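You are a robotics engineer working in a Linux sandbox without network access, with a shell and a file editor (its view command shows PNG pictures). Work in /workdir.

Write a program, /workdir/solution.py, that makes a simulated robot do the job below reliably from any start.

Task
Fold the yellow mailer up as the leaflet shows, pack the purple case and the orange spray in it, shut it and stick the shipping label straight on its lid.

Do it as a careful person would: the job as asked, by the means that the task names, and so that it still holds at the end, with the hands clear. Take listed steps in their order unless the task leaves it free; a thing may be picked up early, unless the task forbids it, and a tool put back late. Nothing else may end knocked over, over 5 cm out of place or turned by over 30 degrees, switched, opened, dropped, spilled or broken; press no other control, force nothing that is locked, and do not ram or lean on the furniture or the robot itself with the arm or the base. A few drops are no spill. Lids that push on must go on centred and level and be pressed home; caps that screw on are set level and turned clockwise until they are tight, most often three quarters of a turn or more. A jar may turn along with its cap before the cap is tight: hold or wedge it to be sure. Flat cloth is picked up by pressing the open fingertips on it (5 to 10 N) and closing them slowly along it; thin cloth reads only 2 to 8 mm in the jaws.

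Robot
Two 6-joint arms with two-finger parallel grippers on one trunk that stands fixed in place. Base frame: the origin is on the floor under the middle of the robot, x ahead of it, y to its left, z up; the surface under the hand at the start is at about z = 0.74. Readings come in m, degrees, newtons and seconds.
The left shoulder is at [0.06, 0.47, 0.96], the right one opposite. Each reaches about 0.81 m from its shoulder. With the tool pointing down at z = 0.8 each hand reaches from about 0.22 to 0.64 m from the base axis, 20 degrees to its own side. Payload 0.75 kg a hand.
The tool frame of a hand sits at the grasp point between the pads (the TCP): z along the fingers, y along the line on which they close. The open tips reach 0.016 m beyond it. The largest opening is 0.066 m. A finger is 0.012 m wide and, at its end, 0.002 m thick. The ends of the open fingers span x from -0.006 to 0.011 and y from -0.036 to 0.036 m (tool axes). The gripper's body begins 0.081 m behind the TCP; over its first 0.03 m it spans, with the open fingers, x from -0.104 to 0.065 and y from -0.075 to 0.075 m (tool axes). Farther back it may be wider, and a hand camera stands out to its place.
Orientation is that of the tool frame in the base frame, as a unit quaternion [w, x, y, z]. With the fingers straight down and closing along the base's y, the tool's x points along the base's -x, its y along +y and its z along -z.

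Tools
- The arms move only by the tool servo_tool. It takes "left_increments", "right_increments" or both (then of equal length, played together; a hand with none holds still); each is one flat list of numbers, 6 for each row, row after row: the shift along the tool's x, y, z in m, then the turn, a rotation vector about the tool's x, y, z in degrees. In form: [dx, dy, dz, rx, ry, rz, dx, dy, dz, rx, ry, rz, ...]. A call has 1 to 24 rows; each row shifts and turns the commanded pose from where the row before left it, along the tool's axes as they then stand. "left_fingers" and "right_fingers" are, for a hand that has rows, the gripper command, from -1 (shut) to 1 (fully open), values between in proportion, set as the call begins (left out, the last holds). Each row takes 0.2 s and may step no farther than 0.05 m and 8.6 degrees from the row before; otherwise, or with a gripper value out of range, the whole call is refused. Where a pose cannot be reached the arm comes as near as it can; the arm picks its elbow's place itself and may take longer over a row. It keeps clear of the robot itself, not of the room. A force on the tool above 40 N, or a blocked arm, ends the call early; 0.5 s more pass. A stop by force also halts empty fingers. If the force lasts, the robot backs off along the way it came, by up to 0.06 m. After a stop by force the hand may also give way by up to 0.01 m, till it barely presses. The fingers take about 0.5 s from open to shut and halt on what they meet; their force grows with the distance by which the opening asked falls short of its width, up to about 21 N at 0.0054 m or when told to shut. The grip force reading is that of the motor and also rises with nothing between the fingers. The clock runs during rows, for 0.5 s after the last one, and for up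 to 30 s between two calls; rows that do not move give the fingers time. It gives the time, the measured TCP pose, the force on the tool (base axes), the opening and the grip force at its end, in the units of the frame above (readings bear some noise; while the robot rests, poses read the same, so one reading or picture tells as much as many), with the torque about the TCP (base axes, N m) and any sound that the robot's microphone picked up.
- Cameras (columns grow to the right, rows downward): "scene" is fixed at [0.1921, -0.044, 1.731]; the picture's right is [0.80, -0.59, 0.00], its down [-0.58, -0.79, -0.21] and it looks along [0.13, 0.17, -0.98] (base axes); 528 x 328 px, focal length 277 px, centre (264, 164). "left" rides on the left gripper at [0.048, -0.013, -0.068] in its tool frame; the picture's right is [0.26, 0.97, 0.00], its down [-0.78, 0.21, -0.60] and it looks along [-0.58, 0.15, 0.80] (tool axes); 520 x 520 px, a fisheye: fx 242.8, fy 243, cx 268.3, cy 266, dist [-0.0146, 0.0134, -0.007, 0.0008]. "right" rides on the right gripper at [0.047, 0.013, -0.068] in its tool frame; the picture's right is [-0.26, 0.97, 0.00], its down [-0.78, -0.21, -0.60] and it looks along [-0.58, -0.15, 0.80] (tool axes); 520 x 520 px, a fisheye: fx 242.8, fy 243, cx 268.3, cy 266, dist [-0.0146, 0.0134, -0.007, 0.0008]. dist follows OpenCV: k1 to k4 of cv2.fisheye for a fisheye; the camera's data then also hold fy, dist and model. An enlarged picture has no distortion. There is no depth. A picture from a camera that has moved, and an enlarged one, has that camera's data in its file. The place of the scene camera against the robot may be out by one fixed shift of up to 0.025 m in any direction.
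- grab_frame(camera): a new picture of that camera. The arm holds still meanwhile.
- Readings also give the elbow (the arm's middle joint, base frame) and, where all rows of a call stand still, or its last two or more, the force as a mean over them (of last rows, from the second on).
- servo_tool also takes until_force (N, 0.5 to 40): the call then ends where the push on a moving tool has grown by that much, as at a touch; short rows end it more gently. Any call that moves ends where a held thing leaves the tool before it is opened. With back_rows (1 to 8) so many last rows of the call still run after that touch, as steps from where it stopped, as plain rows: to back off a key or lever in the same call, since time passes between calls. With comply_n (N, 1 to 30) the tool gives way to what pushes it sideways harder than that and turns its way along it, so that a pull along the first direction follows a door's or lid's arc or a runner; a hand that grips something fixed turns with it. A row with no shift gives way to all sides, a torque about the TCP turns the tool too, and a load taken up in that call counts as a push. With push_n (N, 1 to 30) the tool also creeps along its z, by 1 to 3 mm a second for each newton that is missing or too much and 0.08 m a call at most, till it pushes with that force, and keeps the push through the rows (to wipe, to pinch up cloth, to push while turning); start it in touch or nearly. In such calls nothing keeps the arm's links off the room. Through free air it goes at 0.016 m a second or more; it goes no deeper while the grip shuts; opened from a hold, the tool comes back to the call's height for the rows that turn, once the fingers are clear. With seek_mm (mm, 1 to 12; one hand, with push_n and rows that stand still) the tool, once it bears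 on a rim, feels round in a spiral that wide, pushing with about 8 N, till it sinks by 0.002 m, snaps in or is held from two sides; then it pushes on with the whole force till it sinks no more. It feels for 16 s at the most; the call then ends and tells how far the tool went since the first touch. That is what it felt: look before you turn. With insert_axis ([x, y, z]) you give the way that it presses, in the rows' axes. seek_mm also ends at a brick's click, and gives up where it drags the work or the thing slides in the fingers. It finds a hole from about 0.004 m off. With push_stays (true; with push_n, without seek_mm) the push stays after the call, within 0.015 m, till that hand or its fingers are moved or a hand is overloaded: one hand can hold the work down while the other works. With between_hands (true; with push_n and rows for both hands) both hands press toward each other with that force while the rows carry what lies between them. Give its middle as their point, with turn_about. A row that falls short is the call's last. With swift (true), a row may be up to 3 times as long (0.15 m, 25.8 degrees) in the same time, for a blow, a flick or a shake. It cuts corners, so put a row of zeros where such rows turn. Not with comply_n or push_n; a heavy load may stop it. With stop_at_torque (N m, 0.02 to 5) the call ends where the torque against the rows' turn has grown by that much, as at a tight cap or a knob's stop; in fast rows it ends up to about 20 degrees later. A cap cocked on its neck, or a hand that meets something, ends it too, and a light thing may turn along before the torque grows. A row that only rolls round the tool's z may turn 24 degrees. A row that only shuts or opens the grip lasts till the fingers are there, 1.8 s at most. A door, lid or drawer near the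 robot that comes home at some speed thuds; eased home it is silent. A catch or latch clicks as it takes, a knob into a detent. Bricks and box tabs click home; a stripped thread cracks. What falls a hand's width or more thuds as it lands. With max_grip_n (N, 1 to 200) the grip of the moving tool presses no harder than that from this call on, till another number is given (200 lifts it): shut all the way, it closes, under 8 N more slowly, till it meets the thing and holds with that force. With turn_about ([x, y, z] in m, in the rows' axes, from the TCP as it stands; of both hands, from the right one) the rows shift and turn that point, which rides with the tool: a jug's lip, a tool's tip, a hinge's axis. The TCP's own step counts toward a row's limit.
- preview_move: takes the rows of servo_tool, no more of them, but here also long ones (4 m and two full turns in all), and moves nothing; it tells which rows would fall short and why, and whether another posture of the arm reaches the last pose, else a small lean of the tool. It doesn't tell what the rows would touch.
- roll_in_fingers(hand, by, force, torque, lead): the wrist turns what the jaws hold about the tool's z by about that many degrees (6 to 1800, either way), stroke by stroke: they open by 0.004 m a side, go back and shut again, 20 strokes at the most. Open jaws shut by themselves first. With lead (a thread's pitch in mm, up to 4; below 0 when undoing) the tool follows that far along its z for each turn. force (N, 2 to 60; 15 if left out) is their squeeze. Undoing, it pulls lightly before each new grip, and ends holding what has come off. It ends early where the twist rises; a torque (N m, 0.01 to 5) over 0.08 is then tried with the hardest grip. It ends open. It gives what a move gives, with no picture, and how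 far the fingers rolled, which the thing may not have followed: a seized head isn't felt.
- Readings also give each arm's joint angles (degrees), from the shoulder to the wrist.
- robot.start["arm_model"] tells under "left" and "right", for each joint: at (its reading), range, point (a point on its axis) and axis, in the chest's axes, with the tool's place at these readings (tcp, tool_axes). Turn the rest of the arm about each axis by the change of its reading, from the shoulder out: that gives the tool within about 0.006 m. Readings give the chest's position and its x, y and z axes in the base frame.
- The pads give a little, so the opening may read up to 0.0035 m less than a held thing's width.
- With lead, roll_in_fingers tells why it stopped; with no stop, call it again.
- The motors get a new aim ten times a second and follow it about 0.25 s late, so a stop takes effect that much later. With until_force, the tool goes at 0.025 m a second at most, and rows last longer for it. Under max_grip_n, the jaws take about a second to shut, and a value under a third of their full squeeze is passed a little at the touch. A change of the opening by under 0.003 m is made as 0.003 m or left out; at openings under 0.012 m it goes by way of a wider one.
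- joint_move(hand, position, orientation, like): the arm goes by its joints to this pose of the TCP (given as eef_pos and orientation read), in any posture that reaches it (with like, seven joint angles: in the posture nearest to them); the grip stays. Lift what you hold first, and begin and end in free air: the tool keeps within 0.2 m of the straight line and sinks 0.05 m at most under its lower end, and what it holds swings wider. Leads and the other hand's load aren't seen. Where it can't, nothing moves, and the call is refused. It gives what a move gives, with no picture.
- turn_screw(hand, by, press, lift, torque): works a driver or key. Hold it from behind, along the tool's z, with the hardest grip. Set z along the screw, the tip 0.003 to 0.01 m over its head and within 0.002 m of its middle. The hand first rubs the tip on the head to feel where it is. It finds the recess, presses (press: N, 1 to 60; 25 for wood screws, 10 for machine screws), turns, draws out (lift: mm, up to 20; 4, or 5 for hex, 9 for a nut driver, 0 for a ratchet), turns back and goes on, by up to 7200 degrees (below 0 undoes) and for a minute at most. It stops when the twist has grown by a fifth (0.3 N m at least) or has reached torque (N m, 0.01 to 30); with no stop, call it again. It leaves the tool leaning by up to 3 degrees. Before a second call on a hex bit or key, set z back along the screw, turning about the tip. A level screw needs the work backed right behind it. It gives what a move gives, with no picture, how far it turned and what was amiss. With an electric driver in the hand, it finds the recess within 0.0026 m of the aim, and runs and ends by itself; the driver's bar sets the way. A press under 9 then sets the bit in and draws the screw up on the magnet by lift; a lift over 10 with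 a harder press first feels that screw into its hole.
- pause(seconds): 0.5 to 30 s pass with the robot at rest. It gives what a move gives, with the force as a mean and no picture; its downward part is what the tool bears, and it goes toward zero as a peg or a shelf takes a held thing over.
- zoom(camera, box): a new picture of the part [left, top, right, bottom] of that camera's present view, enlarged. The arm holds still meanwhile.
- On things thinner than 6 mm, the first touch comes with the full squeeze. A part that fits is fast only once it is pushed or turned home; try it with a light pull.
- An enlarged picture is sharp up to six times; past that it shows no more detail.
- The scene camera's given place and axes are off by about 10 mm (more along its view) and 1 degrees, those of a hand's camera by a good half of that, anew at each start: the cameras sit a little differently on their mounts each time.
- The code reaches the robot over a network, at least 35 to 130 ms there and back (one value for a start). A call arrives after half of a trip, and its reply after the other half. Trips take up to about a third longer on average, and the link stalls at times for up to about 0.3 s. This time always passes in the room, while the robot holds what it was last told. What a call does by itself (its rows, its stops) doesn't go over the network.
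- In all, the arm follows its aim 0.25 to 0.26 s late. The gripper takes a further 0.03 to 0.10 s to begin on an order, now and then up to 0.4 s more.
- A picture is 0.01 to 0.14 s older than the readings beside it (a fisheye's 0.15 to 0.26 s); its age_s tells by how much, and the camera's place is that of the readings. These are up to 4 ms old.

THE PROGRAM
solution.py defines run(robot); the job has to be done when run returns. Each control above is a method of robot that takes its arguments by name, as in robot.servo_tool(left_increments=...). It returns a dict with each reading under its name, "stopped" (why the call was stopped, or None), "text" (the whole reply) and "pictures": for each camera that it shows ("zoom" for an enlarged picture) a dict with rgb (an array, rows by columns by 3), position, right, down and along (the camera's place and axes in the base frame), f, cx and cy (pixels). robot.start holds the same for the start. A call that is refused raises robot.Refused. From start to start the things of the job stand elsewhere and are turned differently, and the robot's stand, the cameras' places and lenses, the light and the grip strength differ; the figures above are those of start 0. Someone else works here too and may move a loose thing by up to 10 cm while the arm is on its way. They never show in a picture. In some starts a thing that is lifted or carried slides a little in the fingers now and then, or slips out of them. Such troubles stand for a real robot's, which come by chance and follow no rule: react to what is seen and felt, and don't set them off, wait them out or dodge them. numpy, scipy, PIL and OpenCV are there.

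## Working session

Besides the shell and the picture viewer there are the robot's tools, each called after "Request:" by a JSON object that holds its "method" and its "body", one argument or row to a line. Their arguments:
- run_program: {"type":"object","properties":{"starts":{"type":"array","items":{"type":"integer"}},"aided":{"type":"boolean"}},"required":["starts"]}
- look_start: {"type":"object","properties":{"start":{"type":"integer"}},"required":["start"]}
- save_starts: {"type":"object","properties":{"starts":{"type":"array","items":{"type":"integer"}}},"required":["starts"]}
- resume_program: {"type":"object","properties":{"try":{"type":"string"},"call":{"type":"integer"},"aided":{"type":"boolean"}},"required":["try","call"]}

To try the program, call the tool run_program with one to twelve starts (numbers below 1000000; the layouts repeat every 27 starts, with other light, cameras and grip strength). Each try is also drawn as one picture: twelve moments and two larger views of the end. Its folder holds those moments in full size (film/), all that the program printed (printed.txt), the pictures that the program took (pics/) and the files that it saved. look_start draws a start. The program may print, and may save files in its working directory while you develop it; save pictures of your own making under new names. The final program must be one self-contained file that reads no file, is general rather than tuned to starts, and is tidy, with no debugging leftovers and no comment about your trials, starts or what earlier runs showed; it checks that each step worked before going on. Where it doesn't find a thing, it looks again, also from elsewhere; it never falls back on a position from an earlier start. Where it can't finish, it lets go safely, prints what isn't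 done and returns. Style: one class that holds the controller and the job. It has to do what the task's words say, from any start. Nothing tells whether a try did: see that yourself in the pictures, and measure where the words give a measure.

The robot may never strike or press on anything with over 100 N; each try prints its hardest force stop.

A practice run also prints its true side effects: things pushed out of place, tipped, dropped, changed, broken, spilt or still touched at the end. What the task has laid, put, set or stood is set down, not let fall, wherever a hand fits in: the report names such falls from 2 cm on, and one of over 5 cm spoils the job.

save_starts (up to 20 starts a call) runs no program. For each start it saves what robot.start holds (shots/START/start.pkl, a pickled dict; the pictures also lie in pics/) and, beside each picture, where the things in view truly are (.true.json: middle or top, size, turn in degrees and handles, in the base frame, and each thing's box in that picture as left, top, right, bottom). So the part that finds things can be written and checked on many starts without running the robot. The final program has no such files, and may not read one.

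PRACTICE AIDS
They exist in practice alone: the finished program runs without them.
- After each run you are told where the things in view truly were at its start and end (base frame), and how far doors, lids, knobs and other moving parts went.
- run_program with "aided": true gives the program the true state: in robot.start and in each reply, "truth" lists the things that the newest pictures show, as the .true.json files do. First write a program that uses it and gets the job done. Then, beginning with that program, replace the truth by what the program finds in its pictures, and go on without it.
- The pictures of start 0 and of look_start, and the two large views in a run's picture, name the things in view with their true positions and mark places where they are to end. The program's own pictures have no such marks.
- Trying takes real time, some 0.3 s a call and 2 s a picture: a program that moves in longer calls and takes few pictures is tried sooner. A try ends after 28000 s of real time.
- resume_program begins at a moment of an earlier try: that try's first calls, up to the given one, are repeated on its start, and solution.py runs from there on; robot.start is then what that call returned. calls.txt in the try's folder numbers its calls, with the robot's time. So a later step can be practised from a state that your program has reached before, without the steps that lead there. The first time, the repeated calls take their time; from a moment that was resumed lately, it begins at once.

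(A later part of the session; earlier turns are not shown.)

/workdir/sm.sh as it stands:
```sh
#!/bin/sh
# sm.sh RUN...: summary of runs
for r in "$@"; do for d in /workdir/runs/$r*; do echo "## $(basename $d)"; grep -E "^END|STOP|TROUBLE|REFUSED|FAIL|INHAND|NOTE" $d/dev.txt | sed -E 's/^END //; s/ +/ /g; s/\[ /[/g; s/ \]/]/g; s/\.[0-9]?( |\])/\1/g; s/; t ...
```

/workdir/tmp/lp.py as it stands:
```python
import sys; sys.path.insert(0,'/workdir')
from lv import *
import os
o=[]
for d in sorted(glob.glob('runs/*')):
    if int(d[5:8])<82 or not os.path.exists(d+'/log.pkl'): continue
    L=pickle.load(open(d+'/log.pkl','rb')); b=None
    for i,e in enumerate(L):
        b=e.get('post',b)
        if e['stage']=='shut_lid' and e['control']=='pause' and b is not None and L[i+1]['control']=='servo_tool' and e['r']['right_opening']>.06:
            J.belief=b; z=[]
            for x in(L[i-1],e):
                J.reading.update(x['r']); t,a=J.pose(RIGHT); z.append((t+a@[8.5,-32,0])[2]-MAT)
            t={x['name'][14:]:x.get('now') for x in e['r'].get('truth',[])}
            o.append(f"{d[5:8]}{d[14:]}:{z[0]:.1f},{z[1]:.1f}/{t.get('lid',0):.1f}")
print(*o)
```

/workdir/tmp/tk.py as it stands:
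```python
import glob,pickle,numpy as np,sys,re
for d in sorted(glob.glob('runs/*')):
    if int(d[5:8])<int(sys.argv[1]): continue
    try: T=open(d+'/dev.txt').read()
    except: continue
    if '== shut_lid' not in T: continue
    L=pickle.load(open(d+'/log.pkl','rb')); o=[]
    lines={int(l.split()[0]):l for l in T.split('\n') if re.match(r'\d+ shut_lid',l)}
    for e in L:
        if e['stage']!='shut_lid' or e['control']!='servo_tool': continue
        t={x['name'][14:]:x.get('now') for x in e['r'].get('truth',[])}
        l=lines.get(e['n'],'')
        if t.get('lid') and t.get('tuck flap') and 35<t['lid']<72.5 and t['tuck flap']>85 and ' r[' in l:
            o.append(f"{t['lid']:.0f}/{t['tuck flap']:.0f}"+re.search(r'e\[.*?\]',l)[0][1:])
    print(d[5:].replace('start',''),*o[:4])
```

```bash
cd /workdir && ls && wc -l src/* && python3 tmp/tk.py 116; python3 tmp/lp.py; sh sm.sh 116 | head -100
```

```text
__pycache__
b.sh
cal0.pkl
cen.py
cl.py
dd.sh
dev.py
dry.py
dry2.py
dry3.py
dv.sh
e.py
e1.py
e2.py
e3.py
e4.py
e5.py
e_proto.py
ed.py
fit_trail.py
geo.py
hyp.py
kin.py
lab.py
lib0.py
lib1.py
lib2.py
lib3.py
lv.py
mk.sh
mont.png
mont.py
mv.py
pics
pr.sh
pv.py
r.sh
runs
shots
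slip.py
sm.sh
solution.py
src
src_084
src_095
src_100
src_108
start0
tail1.py
tmp
tools.py
upd.py
vis.py
  200 src/1_head.py
  268 src/2_arm.py
  260 src/3_see.py
  585 src/4_fold.py
  562 src/5_pack.py
 1875 total
116_7020 42/114[-2 3 7] 59/118[-3 3 3] 70/113[0 0 0] 72/102[5 -3 -1]
116_7022 43/109[-4 2 7] 59/119[-1 1 1] 67/120[4 0 3] 71/103[4 -2 0]
116_7024 44/111[-5 2 5] 58/117[-2 2 3] 69/115[2 1 1] 72/103[5 -2 -1]
116_7026 43/113[-3 3 5] 59/114[-4 4 2] 69/113[1 0 1] 72/102[7 -2 -1]
116_7028 39/113[-2 3 8] 58/117[-3 2 3] 69/114[0 0 1] 70/103[5 -2 0]
116_7030 44/112[-3 3 5] 60/114[-4 4 2] 69/112[1 0 1] 71/103[6 -2 0]
116_7032 41/114[-3 3 7] 56/119[-3 2 4] 66/117[2 1 5] 71/103[6 -2 -1]
116_7034 44/111[-3 2 7] 56/125[1 2 5] 65/120[5 0 5] 66/104[6 -2 5]
116_7036 43/112[-4 2 5] 58/118[-2 2 2] 69/115[2 0 1] 71/103[4 -1 1]
116_7038 44/110[-3 2 6] 59/113[-2 3 3] 70/109[0 0 0] 72/102[4 -2 -1]
116_7041 42/111[-4 3 7] 57/117[-3 2 4] 67/115[2 2 4]
116_7043 41/116[-2 3 5] 58/118[-2 3 3] 70/112[0 0 0] 72/103[4 -2 0]
08221:61.4,61.2/91.4 08234:62.0,61.8/91.5 08249:61.4,61.2/91.5 08251:63.3,61.8/90.9 08259:61.6,60.9/91.4 08277:61.7,61.5/91.5 083109:61.6,61.4/91.4 083137:62.2,62.0/91.3 083166:61.4,61.2/91.4 083195:61.6,61.5/91.3 083225:61.5,61.3/91.5 083255:61.8,61.6/91.2 08414:61.7,61.5/91.3 08415:61.9,61.5/91.3 08416:61.1,60.1/5.3 08417:61.4,61.2/91.4 08418:61.6,61.1/91.5 08419:61.4,61.2/91.5 08420:62.3,62.1/91.2 08426:61.7,61.4/91.2 08516:61.5,61.3/91.3 08627:62.2,61.9/91.3 08628:68.6,68.3/86.3 08628:68.4,68.0/86.5 08629:61.7,61.5/91.5 08631:62.6,61.2/91.5 08634:61.7,61.4/91.2 08728:61.8,61.4/91.5 0901090:61.2,61.0/91.2 0901105:61.6,61.3/91.1 09735:61.7,61.4/91.2 09740:61.3,60.9/91.4 09814142:63.1,62.2/90.3 09848:61.5,61.1/91.4 09875:61.6,61.3/91.2 099102:61.2,61.0/91.5 09948:61.7,61.4/91.4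 09950:61.5,61.2/91.4 09962:62.1,61.8/91.5 09975:61.1,60.9/91.5 09978:61.3,61.1/91.4 1105421:61.3,61.2/91.5 1105427:63.9,62.5/90.8 1105428:61.2,60.8/91.5 1115421:68.3,67.9/86.2 1115421:68.4,68.1/86.2 1115421:68.5,67.7/86.2 1145427:61.6,61.4/91.4 1155421:63.1,62.1/91.1 1167020:61.7,61.5/91.2 1167022:61.9,61.7/91.2 1167024:61.2,61.1/91.2 1167026:61.1,61.1/91.4 1167028:61.7,61.4/91.2 1167030:61.7,61.5/91.2 1167032:62.1,61.9/91.1 1167034:62.1,62.0/91.1 1167036:61.5,61.1/91.2 1167038:61.1,61.1/91.2 1167041:61.3,61.2/91.2 1167043:61.5,61.2/91.2
## 116_start7020
calibrate 55 t98 [300 76 0];clear_room 63 t109 [300 76 0];crease_walls 97 t180 [341 81 -4] F=38 B=43;square_up 109 t202 [380 78 0] B=38;raise_front 137 t260 [381 74 -1] Rfe=-38 F=95 Lfe=-38;raise_back 161 t312 [381 74 -1] Rbe=-10 B=86 Lbe=-10;lean_lid 181 t346 [379 74 -2] Rbe=-4 B=81 lid=-27;fold_left_ears 215 t440 [380 73 -2] F=92 Lbe=83 Lfe=83;crease_left_side 233 t469 [383 71 -2] Rfe=-11 Lo=23;261 STOP stopped in row 1 (left hand): the held thing left the tool;277 NOTE rocks 6;close_left_side 280 t537 [384 73 -2] Rbe=-1 B=91 Li=101 Lbe=90 Lo=90 Lfe=90 Lt=80;fold_right_ears 299 t590 [383 74 -2] Rfe=85 Rbe=86;323 STOP stopped in row 1 (right hand): the held thing left the tool;335 NOTE rocks 2;close_right_side 338 t647 [390 87 0] Ro=90 Rt=80 Rfe=90 Ri=100 Rbe=90;343 set_tray l[1 197 192] e[0 0 1]f F[10 -3 -1] op28 NOTE FEEDER[1 0 0] M[0 -2 0];set_tray 347 t658 [389 84 0];pack_case 371 t691 [387 84 0];379 NOTE ring True;pack_spray 395 t722 [387 84 0];fold_tuck 415 t760 [389 84 0] Rt=88 Ri=91 lid=-25 tuck=54;fold_left_wing 444 t820 [391 84 -1] Lw=93;fold_right_wing 473 t880 [395 84 0] Li=92 Rw=93 Lt=88;shut_lid 492 t920 [398 85 1] lid=91 tuck=88;497 stick_label l[2 196 193] e[1 0 1]f F[11 -4 0] op65 NOTE FEEDER[1 0 0] M[-0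 0 0];507 INHAND (array([-26.6, -8.7, 0]), np.float64(0.0));stick_label 534 t991 [398 85 1];

## 116_start7022
calibrate 55 t101 [300 76 0];clear_room 63 t112 [300 76 0];crease_walls 97 t190 [339 76 -2] B=44 F=38;square_up 108 t212 [374 74 0] B=39;raise_front 136 t277 [374 71 0] Rfe=-38 F=96 Lfe=-38;raise_back 160 t331 [375 71 0] Rbe=-12 B=87 Lbe=-12;lean_lid 180 t367 [373 71 -1] Rbe=-4 B=82 lid=-28;fold_left_ears 214 t469 [373 71 -1] F=92 Lfe=83 Lbe=84;crease_left_side 232 t500 [376 69 -1] Rfe=-11 Lo=21;260 STOP stopped in row 1 (left hand): the held thing left the tool;272 NOTE rocks 2;close_left_side 275 t566 [380 68 0] Rbe=-1 B=91 F=87 Lo=90 Lfe=90 Li=101 Lbe=90 Lt=80;fold_right_ears 294 t620 [378 68 0] Rbe=86 Rfe=84;318 STOP stopped in row 1 (right hand): the held thing left the tool;330 NOTE rocks 2;close_right_side 333 t689 [386 93 0] Rbe=90 Ro=90 Rt=81 Ri=98 Rfe=90;set_tray 342 t701 [382 86 1];346 pack_case l[43 260 190] e[0 0 -1]f F[-10 5 -4] op66 NOTE FEEDER[1 0 0] M[0 1 0];pack_case 366 t736 [376 87 1];374 NOTE ring True;pack_spray 391 t774 [376 87 1];fold_tuck 411 t813 [378 87 1] lid=-26 tuck=55;fold_left_wing 440 t875 [381 88 1] Rt=85 Ri=94 Lw=96;fold_right_wing 469 t938 [380 87 0] Rw=95 Li=91 Lt=89;shut_lid 488 t980 [381 87 1] lid=91 tuck=88;503 INHAND (array([-28.6, -7.6, 0]), np.float64(-0.0));stick_label 530 t1055 [381 86 1];

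## 116_start7024
calibrate 55 t97 [300 76 0];clear_room 63 t108 [300 76 0];crease_walls 97 t183 [338 79 -3] F=38 B=43;square_up 108 t204 [384 77 0] B=39;raise_front 136 t262 [385 74 -1] Rfe=-33 F=94 Lfe=-33;raise_back 160 t314 [384 74 0] Rbe=-8 B=86 Lbe=-8;lean_lid 180 t349 [385 75 -2] Rbe=-4 B=81 lid=-28;fold_left_ears 214 t444 [385 75 -2] Lfe=84 Lbe=83;crease_left_side 232 t473 [387 72 -1] Rfe=-10 Lo=25;260 STOP stopped in row 1 (left hand): the held thing left the tool;274 NOTE rocks 4;close_left_side 277 t540 [389 73 -1] Rbe=1 Li=101 B=91 Lt=80 Lo=90 Lfe=90 Lbe=90;fold_right_ears 296 t587 [387 74 -1] Rfe=84 Rbe=84;329 NOTE rocks 2;close_right_side 332 t639 [395 93 0] Ro=90 Rt=82 Ri=98 Rfe=90 Rbe=90;337 set_tray l[1 197 193] e[1 0 1]f F[9 -4 -2] op28 NOTE FEEDER[1 0 0] M[-2 -0 0];set_tray 341 t650 [390 91 1];pack_case 365 t686 [390 91 1];376 NOTE ring True;pack_spray 392 t722 [390 91 1];fold_tuck 412 t760 [393 92 1] lid=-26 tuck=54;fold_left_wing 441 t821 [395 93 1] Lw=95;fold_right_wing 470 t880 [395 93 1] Li=91 Lt=88 Rw=96;481 STOP stopped in row 5 (right hand): the held thing left the tool;shut_lid 492 t922 [397 93 1] lid=91 tuck=88;507 INHAND (array([-29.6, -8.8, 0]), np.float64(0.0));stick_label 534 t994 [398 93 1];

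## 116_start7026
calibrate 55 t99 [300 126 0];clear_room 63 t110 [300 126 0];crease_walls 97 t182 [341 130 -3] F=38 B=43;square_up 109 t205 [387 128 -2] B=38;raise_front 137 t270 [391 123 -3] Rfe=-41 F=96 Lfe=-41;raise_back 161 t322 [391 125 -4] Rbe=-9 B=85 Lbe=-9;lean_lid 181 t357 [391 122 -5] Rbe=-4 B=80 lid=-28;fold_left_ears 215 t457 [390 123 -4] F=92 Lbe=83 Lfe=84;crease_left_side 233 t490 [394 120 -5] Rfe=-11 Lo=23;258 STOP stopped in row 2 (left hand): the held thing left the tool;275 NOTE rocks 4;close_left_side 278 t559 [397 122 -5] Rbe=2 B=91 Li=100 Lt=80 Lo=90 Lbe=90 Lfe=90;fold_right_ears 297 t606 [395 122 -6] Rfe=85 Rbe=86;300 close_right_side r[-7 -217 105] e[1 0 0]f F[-7 -5 4] op0 NOTE FEEDER[1 0 0] M[-1 -4 -0] tilt1;332 NOTE rocks 4;close_right_side 335 t666 [396 84 0] Ro=90 Rt=81 Rfe=90 Ri=98 Rbe=90;set_tray 344 t678 [397 83 0];pack_case 368 t712 [394 83 -1];376 NOTE ring True;pack_spray 392 t744 [394 83 -1];fold_tuck 412 t782 [396 83 -1] Rt=92 Ri=88 lid=-25 tuck=55;fold_left_wing 441 t843 [399 83 -1] Lw=96;fold_right_wing 470 t903 [402 83 -1] Rw=95;486 shut_lid r[3 -199 189] e[3 -2 -3]f F[8 8 -3] op64 NOTE FEEDER[1 0 0] M[3 -0 0];shut_lid 489 t943 [406 83 0] lid=91 tuck=88;504 INHAND (array([-26.9, -8.3, 0]), np.float64(0.0));stick_label 531 t1015 [407 82 0];

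## 116_start7028
calibrate 55 t98 [300 176 0];clear_room 63 t109 [300 176 0];crease_walls 97 t180 [335 186 -5] F=38 B=42;square_up 109 t203 [381 183 0] B=37;raise_front 137 t261 [383 180 -1] Rfe=-37 F=95 Lfe=-37;raise_back 161 t313 [382 179 -1] Rbe=-12 B=87 Lbe=-12;lean_lid 181 t349 [381 178 -1] Rbe=-4 B=82 lid=-27;fold_left_ears 215 t443 [381 178 -1] F=92 Lbe=83 Lfe=83;crease_left_side 233 t473 [382 175 -1] Rfe=-11 Lo=22;261 STOP stopped in row 1 (left hand): the held thing left the tool;275 NOTE rocks 4;close_left_side 278 t540 [382 174 -1] Rbe=-1 B=91 Li=100 Lt=80 Lo=90 Lbe=90 Lfe=90;fold_right_ears 297 t588 [380 175 -1] Rfe=84 Rbe=84;300 close_right_side r[-7 -218 105] e[0 0 0]f F[-6 -8 4] op0 NOTE FEEDER[1 0 0] M[0 -1 -0] tilt1;321 STOP stopped in row 1 (right hand): the held thing left the tool;333 NOTE rocks 2;close_right_side 336 t645 [388 136 0] Rt=80 Ri=99 Ro=90 Rfe=90 Rbe=90;set_tray 345 t657 [391 105 1];pack_case 369 t692 [387 106 1];377 NOTE ring True;pack_spray 393 t723 [387 106 1];fold_tuck 413 t762 [388 106 1] tuck=55 lid=-26;fold_left_wing 442 t822 [391 107 0] Lw=96;fold_right_wing 471 t882 [393 105 0] Li=91 Rw=93 Lt=89;482 STOP stopped in row 5 (right hand): the held thing left the tool;shut_lid 493 t924 [394 106 1] tuck=88 lid=91;508 INHAND (array([-29 , -9.1, 0]), np.float64(0.0));stick_label 535 t996 [394 106 1];

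## 116_start7030
calibrate 55 t97 [350 126 0];clear_room 63 t108 [350 126 0];crease_walls 97 t183 [386 131 -2] F=38 B=42;square_up 109 t204 [390 130 -1];raise_front 137 t267 [392 126 -2] Rfe=-40 F=96 Lfe=-40;raise_back 161 t319 [391 126 -2] Rbe=-12 B=87 Lbe=-12;lean_lid 181 t354 [391 126 -4] Rbe=-5 B=82 lid=-27;fold_left_ears 215 t448 [390 125 -3] F=92 Lfe=83 Lbe=83;crease_left_side 233 t477 [393 122 -4] Rfe=-10 B=80 Lo=23;261 STOP stopped in row 1 (left hand): the held thing left the tool;277 NOTE rocks 6;close_left_side 280 t548 [393 122 -4] Rbe=1 B=91 Lfe=90 Lo=90 Li=100 Lt=80 Lbe=90;fold_right_ears 299 t596 [392 123 -4] Rfe=84 Rbe=84;323 STOP stopped in row 1 (right hand): the held thing left the tool;323 REFUSED joint_move joint_move was refused: it found no way there; nothing moved;336 NOTE rocks 4;close_right_side 339 t654 [386 92 1] Rfe=90 Ro=90 Rt=80 Ri=99 Rbe=90;set_tray 349 t666 [394 89 1];353 pack_case l[43 260 190] e[-1 0 0]f F[-11 4 -1] op66 NOTE FEEDER[1 0 0] M[0 1 -0];pack_case 373 t698 [389 90 2];381 NOTE ring True;pack_spray 397 t730 [389 90 2];fold_tuck 417 t769 [391 91 1] tuck=54;fold_left_wing 446 t829 [395 92 0] Lw=96;fold_right_wing 475 t888 [395 92 0] Rw=96 Li=89 Lt=90;486 STOP stopped in row 4 (right hand): the held thing left the tool;shut_lid 497 t930 [396 91 1] lid=91 tuck=88;512 INHAND (array([-29.8, -9.5, 0]), np.float64(0.0));stick_label 539 t1002 [397 90 1];

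## 116_start7032
calibrate 55 t96 [300 76 0];clear_room 63 t107 [300 76 0];crease_walls 97 t182 [340 81 -5] B=43 F=39;square_up 109 t204 [380 78 0] B=40;raise_front 137 t268 [385 75 -2] Rfe=-37 F=95 Lfe=-37;raise_back 161 t320 [385 76 -1] Rbe=-12 B=87 Lbe=-12;lean_lid 181 t355 [387 76 -2] Rbe=-4 B=82 lid=-26;fold_left_ears 215 t448 [389 75 -3] F=91 Lfe=83 Lbe=84;crease_left_side 233 t477 [392 73 -3] Rfe=-11 Lo=25 Lfe=87;270 NOTE rocks 2;close_left_side 273 t537 [397 75 -2] B=91 Lo=90 Lfe=90 Lbe=90 Li=102 Lt=79;fold_right_ears 292 t584 [397 75 -2] Rbe=92 Rfe=84;316 STOP stopped in row 1 (right hand): the held thing left the tool;328 NOTE rocks 2;close_right_side 331 t641 [388 92 0] Rbe=90 Ro=90 Rt=80 Ri=99 Rfe=90 lid=-29;336 set_tray l[2 197 193] e[2 0 1]f F[12 -3 0] op28 NOTE FEEDER[1 0 0] M[2 -2 0];set_tray 340 t652 [389 87 0];pack_case 364 t685 [386 87 1];372 NOTE ring True;pack_spray 388 t717 [386 87 1];fold_tuck 408 t755 [388 88 0] lid=-25 tuck=54;fold_left_wing 437 t814 [391 89 0] Lw=96;fold_right_wing 466 t873 [388 90 -1] Rw=96 Li=90 Lt=89;477 STOP stopped in row 5 (right hand): the held thing left the tool;shut_lid 488 t915 [389 91 0] lid=91 tuck=88;494 stick_label r[-17 -338 201] e[0 1 1]f F[11 9 0] op63 NOTE FEEDER[1 0 0] M[-1 1 0];503 INHAND (array([-28.8, -7.7, 0]), np.float64(0.0));stick_label 530 t986 [391 89 0];

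## 116_start7034
calibrate 55 t99 [300 76 0];clear_room 63 t110 [300 76 0];crease_walls 97 t186 [342 80 -4] F=38 B=43;square_up 108 t207 [378 78 -1] B=40;raise_front 136 t266 [380 75 -2] Rfe=-36 F=95 Lfe=-36;raise_back 160 t319 [380 75 -2] Rbe=-10 Lbe=-10 B=86;lean_lid 180 t354 [383 75 -3] Rbe=-4 B=82 lid=-26;fold_left_ears 214 t453 [383 75 -3] F=91 Lbe=83 Lfe=83;crease_left_side 232 t483 [386 72 -3] Rfe=-11 Lo=24;257 STOP stopped in row 1 (left hand): the held thing left the tool;263 STOP stopped in row 1 (left hand): the held thing left the tool;279 NOTE rocks 6;close_left_side 282 t557 [391 73 -3] Li=100 Lt=80 Rbe=-0 Lo=90 Lbe=90 B=91 Lfe=90;fold_right_ears 301 t611 [389 74 -3] Rfe=84 Rbe=88;325 STOP stopped in row 1 (right hand): the held thing left the tool;339 NOTE rocks 4;close_right_side 342 t680 [390 90 1] Ro=90 Rt=80 Rfe=90 Ri=99;347 set_tray l[1 196 192] e[1 -1 1]f F[10 -4 -1] op28 NOTE FEEDER[1 0 0] M[1 -1 1];set_tray 351 t691 [387 85 1];pack_case 375 t724 [383 87 1];383 NOTE ring True;pack_spray 399 t756 [383 87 1];fold_tuck 419 t795 [385 88 0] tuck=55;439 STOP stopped in row 1 (left hand): the held thing left the tool;fold_left_wing 451 t860 [384 93 3] Rt=84 Ri=95 Lw=91;fold_right_wing 480 t921 [383 108 7] Li=85 Lt=95 Rw=87;shut_lid 499 t962 [385 108 7] lid=91 tuck=88;504 stick_label l[0 198 192] e[-1 1 1]f F[10 -4 1] op65 NOTE FEEDER[1 0 0] M[0 0 0];514 INHAND (array([-28.2, -8 , 0]), np.float64(0.0));stick_label 541 t1034 [387 105 7];

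## 116_start7036
calibrate 55 t98 [300 76 0];clear_room 63 t109 [300 76 0];crease_walls 97 t181 [339 79 -1] F=38 B=43;square_up 108 t202 [382 79 0] B=39;raise_front 136 t267 [383 77 0] Rfe=-28 F=92 Lfe=-28;raise_back 160 t319 [383 77 0] Rbe=-9 B=86 Lbe=-9;lean_lid 180 t355 [384 76 -2] Rbe=-4 B=81 lid=-28;fold_left_ears 214 t454 [384 77 -2] Lfe=84 Lbe=83;crease_left_side 232 t484 [386 74 -2] Rfe=-9 B=79 Lo=23;260 STOP stopped in row 1 (left hand): the held thing left the tool;274 NOTE rocks 4;close_left_side 277 t550 [388 75 -2] Rbe=-1 B=91 Li=100 Lt=80 Lo=90 Lfe=90 Lbe=90;fold_right_ears 296 t598 [386 76 -2] Rfe=86 Rbe=85;329 NOTE rocks 2;close_right_side 332 t658 [394 94 1] Ro=90 Rt=80 Rfe=90 Ri=99 Rbe=90;337 set_tray l[1 197 192] e[1 0 0]f F[11 -4 -1] op28 NOTE FEEDER[1 0 0] M[0 0 0];set_tray 341 t669 [391 92 1];pack_case 365 t703 [385 92 1];373 NOTE ring True;pack_spray 389 t735 [385 92 1];fold_tuck 409 t773 [387 93 1] lid=-27 tuck=55;fold_left_wing 438 t833 [391 94 0] Lw=95;fold_right_wing 467 t894 [391 94 1] Li=91 Lt=88 Rw=95;478 STOP stopped in row 5 (right hand): the held thing left the tool;shut_lid 489 t936 [392 94 1] lid=91 tuck=88;504 INHAND (array([-31.4, -7.9, 0]), np.float64(0.0));stick_label 531 t1010 [393 94 1];

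## 116_start7038
calibrate 55 t101 [300 76 0];clear_room 63 t113 [300 76 0];crease_walls 97 t190 [342 80 -4] F=38 B=43;square_up 108 t212 [379 78 0] B=39;raise_front 136 t279 [380 75 -1] Rfe=-35 F=94 Lfe=-35;raise_back 160 t333 [380 75 -1] Rbe=-11 B=87 Lbe=-11;lean_lid 180 t370 [379 75 -2] Rbe=-4 B=82 lid=-28;fold_left_ears 214 t473 [381 75 -2] F=91 Lfe=83 Lbe=83;crease_left_side 232 t504 [384 75 -3] Rfe=-11 B=80 Lo=23;260 STOP stopped in row 1 (left hand): the held thing left the tool;274 NOTE rocks 4;close_left_side 277 t575 [387 77 -3] B=91 Lo=90 Lfe=90 Lbe=90 Li=100 Lt=80;fold_right_ears 296 t630 [386 77 -3] Rfe=86 Rbe=86;320 STOP stopped in row 1 (right hand): the held thing left the tool;332 NOTE rocks 2;close_right_side 335 t692 [389 93 1] Ro=90 Rt=80 Rfe=90 Ri=99 Rbe=90;set_tray 344 t704 [388 88 1];348 pack_case l[43 260 190] e[0 0 0]f F[-12 4 -4] op66 NOTE FEEDER[1 0 0] M[0 1 0];pack_case 368 t741 [385 88 1];376 NOTE ring True;pack_spray 392 t776 [385 88 1];fold_tuck 412 t815 [387 89 1] Rt=84 Ri=95 lid=-27 tuck=55;fold_left_wing 441 t879 [388 91 2] Lw=95;fold_right_wing 470 t944 [388 91 2] Rw=94 Li=91 Lt=88;shut_lid 489 t985 [391 89 3] lid=91 tuck=88;501 stick_label r[-2 -336 144] e[-1 0 -1] F[-4 0 -7] op0 NOTE FEEDER[1 0 0] M[0 1 0];504 INHAND (array([-29.3, -10.2, 0]), np.float64(0.0));stick_label 531 t1061 [392 88 3];

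## 116_start7041
calibrate 55 t101 [250 176 0];clear_room 63 t112 [250 176 0];crease_walls 109 t202 [325 214 3] B=41 F=34;square_up 121 t225 [384 214 0] B=38;raise_front 149 t284 [394 211 -3] Rfe=-38 Lfe=-38 F=95;raise_back 173 t337 [394 211 -4] Rbe=-13 Lbe=-13 B=88;lean_lid 193 t373 [393 212 -5] Rbe=-4 B=82 lid=-30;fold_left_ears 227 t468 [391 212 -5] Lbe=83 Lfe=83 F=92;crease_left_side 245 t500 [395 210 -6] Lo=24 Rfe=-11 Lfe=86;273 STOP stopped in row 1 (left hand): the held thing left the tool;285 NOTE rocks 2;close_left_side 288 t566 [398 210 -6] Rbe=-1 Lbe=90 Li=101 Lt=79 B=91 Lo=90 Lfe=90;fold_right_ears 307 t614 [396 210 -6] Rbe=83 Rfe=85;308 close_right_side r[-7 -289 193] e[0 0 1]f F[9 5 -3] op0 NOTE FEEDER[1 0 0] M[4 39 -6] tilt1 lid=-32;370 NOTE rocks 32;close_right_side 373 t720 [396 170 2] Rbe=90 Rt=80 Ri=99 Ro=90 Rfe=90;set_tray 382 t733 [391 106 1];pack_case 406 t768 [388 106 1];414 NOTE ring True;pack_spray 430 t801 [388 106 1];fold_tuck 451 t841 [389 107 1] tuck=55;fold_left_wing 480 t902 [392 108 0] Lw=93;fold_right_wing 509 t966 [392 108 0] Rw=94 Li=88 Lt=92;shut_lid 528 t1006 [393 109 1] tuck=88 lid=91;543 INHAND (array([-27.4, -9.8, 0]), np.float64(0.0));stick_label 570 t1081 [396 106 1];

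## 116_start7043
calibrate 55 t101 [249 81 0];clear_room 63 t112 [249 81 0];crease_walls 109 t202 [345 99 -2] B=43 F=34;110 square_up r[2 -197 191] e[2 0 0]f F[10 12 0] op0 NOTE FEEDER[0 1 0] M[0 -0 -0];square_up 121 t225 [382 96 -1] B=38;149 raise_front r[22 -127 30] e[2 -2 -1]f F[6 7 -9] op39 NOTE FEEDER[0 -1 0] M[-1 -2 0];raise_front 149 t289 [386 93 -2] Rfe=-39 F=96 Lfe=-39;raise_back 173 t344 [386 93 -2] Rbe=-11 B=87 Lbe=-11;lean_lid 193 t382 [387 92 -3] Rbe=-4 B=82 lid=-26;fold_left_ears 227 t477 [386 92 -3] Lbe=83 F=91 Lfe=84;crease_left_side 245 t507 [388 92 -4] Rfe=-11 Lo=24;273 STOP stopped in row 1 (left hand): the held thing left the tool;287 NOTE rocks 4;close_left_side 290 t576 [390 92 -4] Rbe=-1 B=91 Lbe=90 Lo=90 Li=100 Lt=80 Lfe=90;fold_right_ears 309 t624 [390 92 -4] Rbe=85 Rfe=86;333 STOP stopped in row 1 (right hand): the held thing left the tool;345 NOTE rocks 2;close_right_side 348 t684 [390 88 0] Rbe=90 Ro=90 Rt=80 Ri=99 Rfe=90;353 set_tray l[1 198 192] e[0 1 1]f F[13 -4 0] op28 NOTE FEEDER[1 0 0] M[4 -0 0];set_tray 357 t695 [394 88 0];pack_case 381 t729 [390 89 0];389 NOTE ring True;pack_spray 405 t761 [390 89 0];fold_tuck 425 t800 [392 90 0] lid=-25 Rt=84 Ri=96 tuck=54;fold_left_wing 454 t861 [395 90 -1] Lw=93;474 STOP stopped in row 1 (right hand): the held thing left the tool;fold_right_wing 486 t926 [396 85 -3] Rw=96;shut_lid 505 t966 [400 84 -2] lid=91 tuck=88;520 INHAND (array([-31.1, -9.8, 0]), np.float64(0.0));stick_label 547 t1041 [401 83 -2];
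```

```bash
cd /workdir && cat src/[0-9]_*.py > solution.py && cp -r src src_117 && python3 -m py_compile solution.py && awk 'length>120' solution.py | wc -l && grep -n -i -E "truth|open\(|pickle|debug|start [0-9]|trial|TODO|RESYNC|FAULT" solution.py; python3 -m pyflakes solution.py 2>/dev/null; wc solution.py
```

```text
0
 1875 11429 95844 solution.py
```

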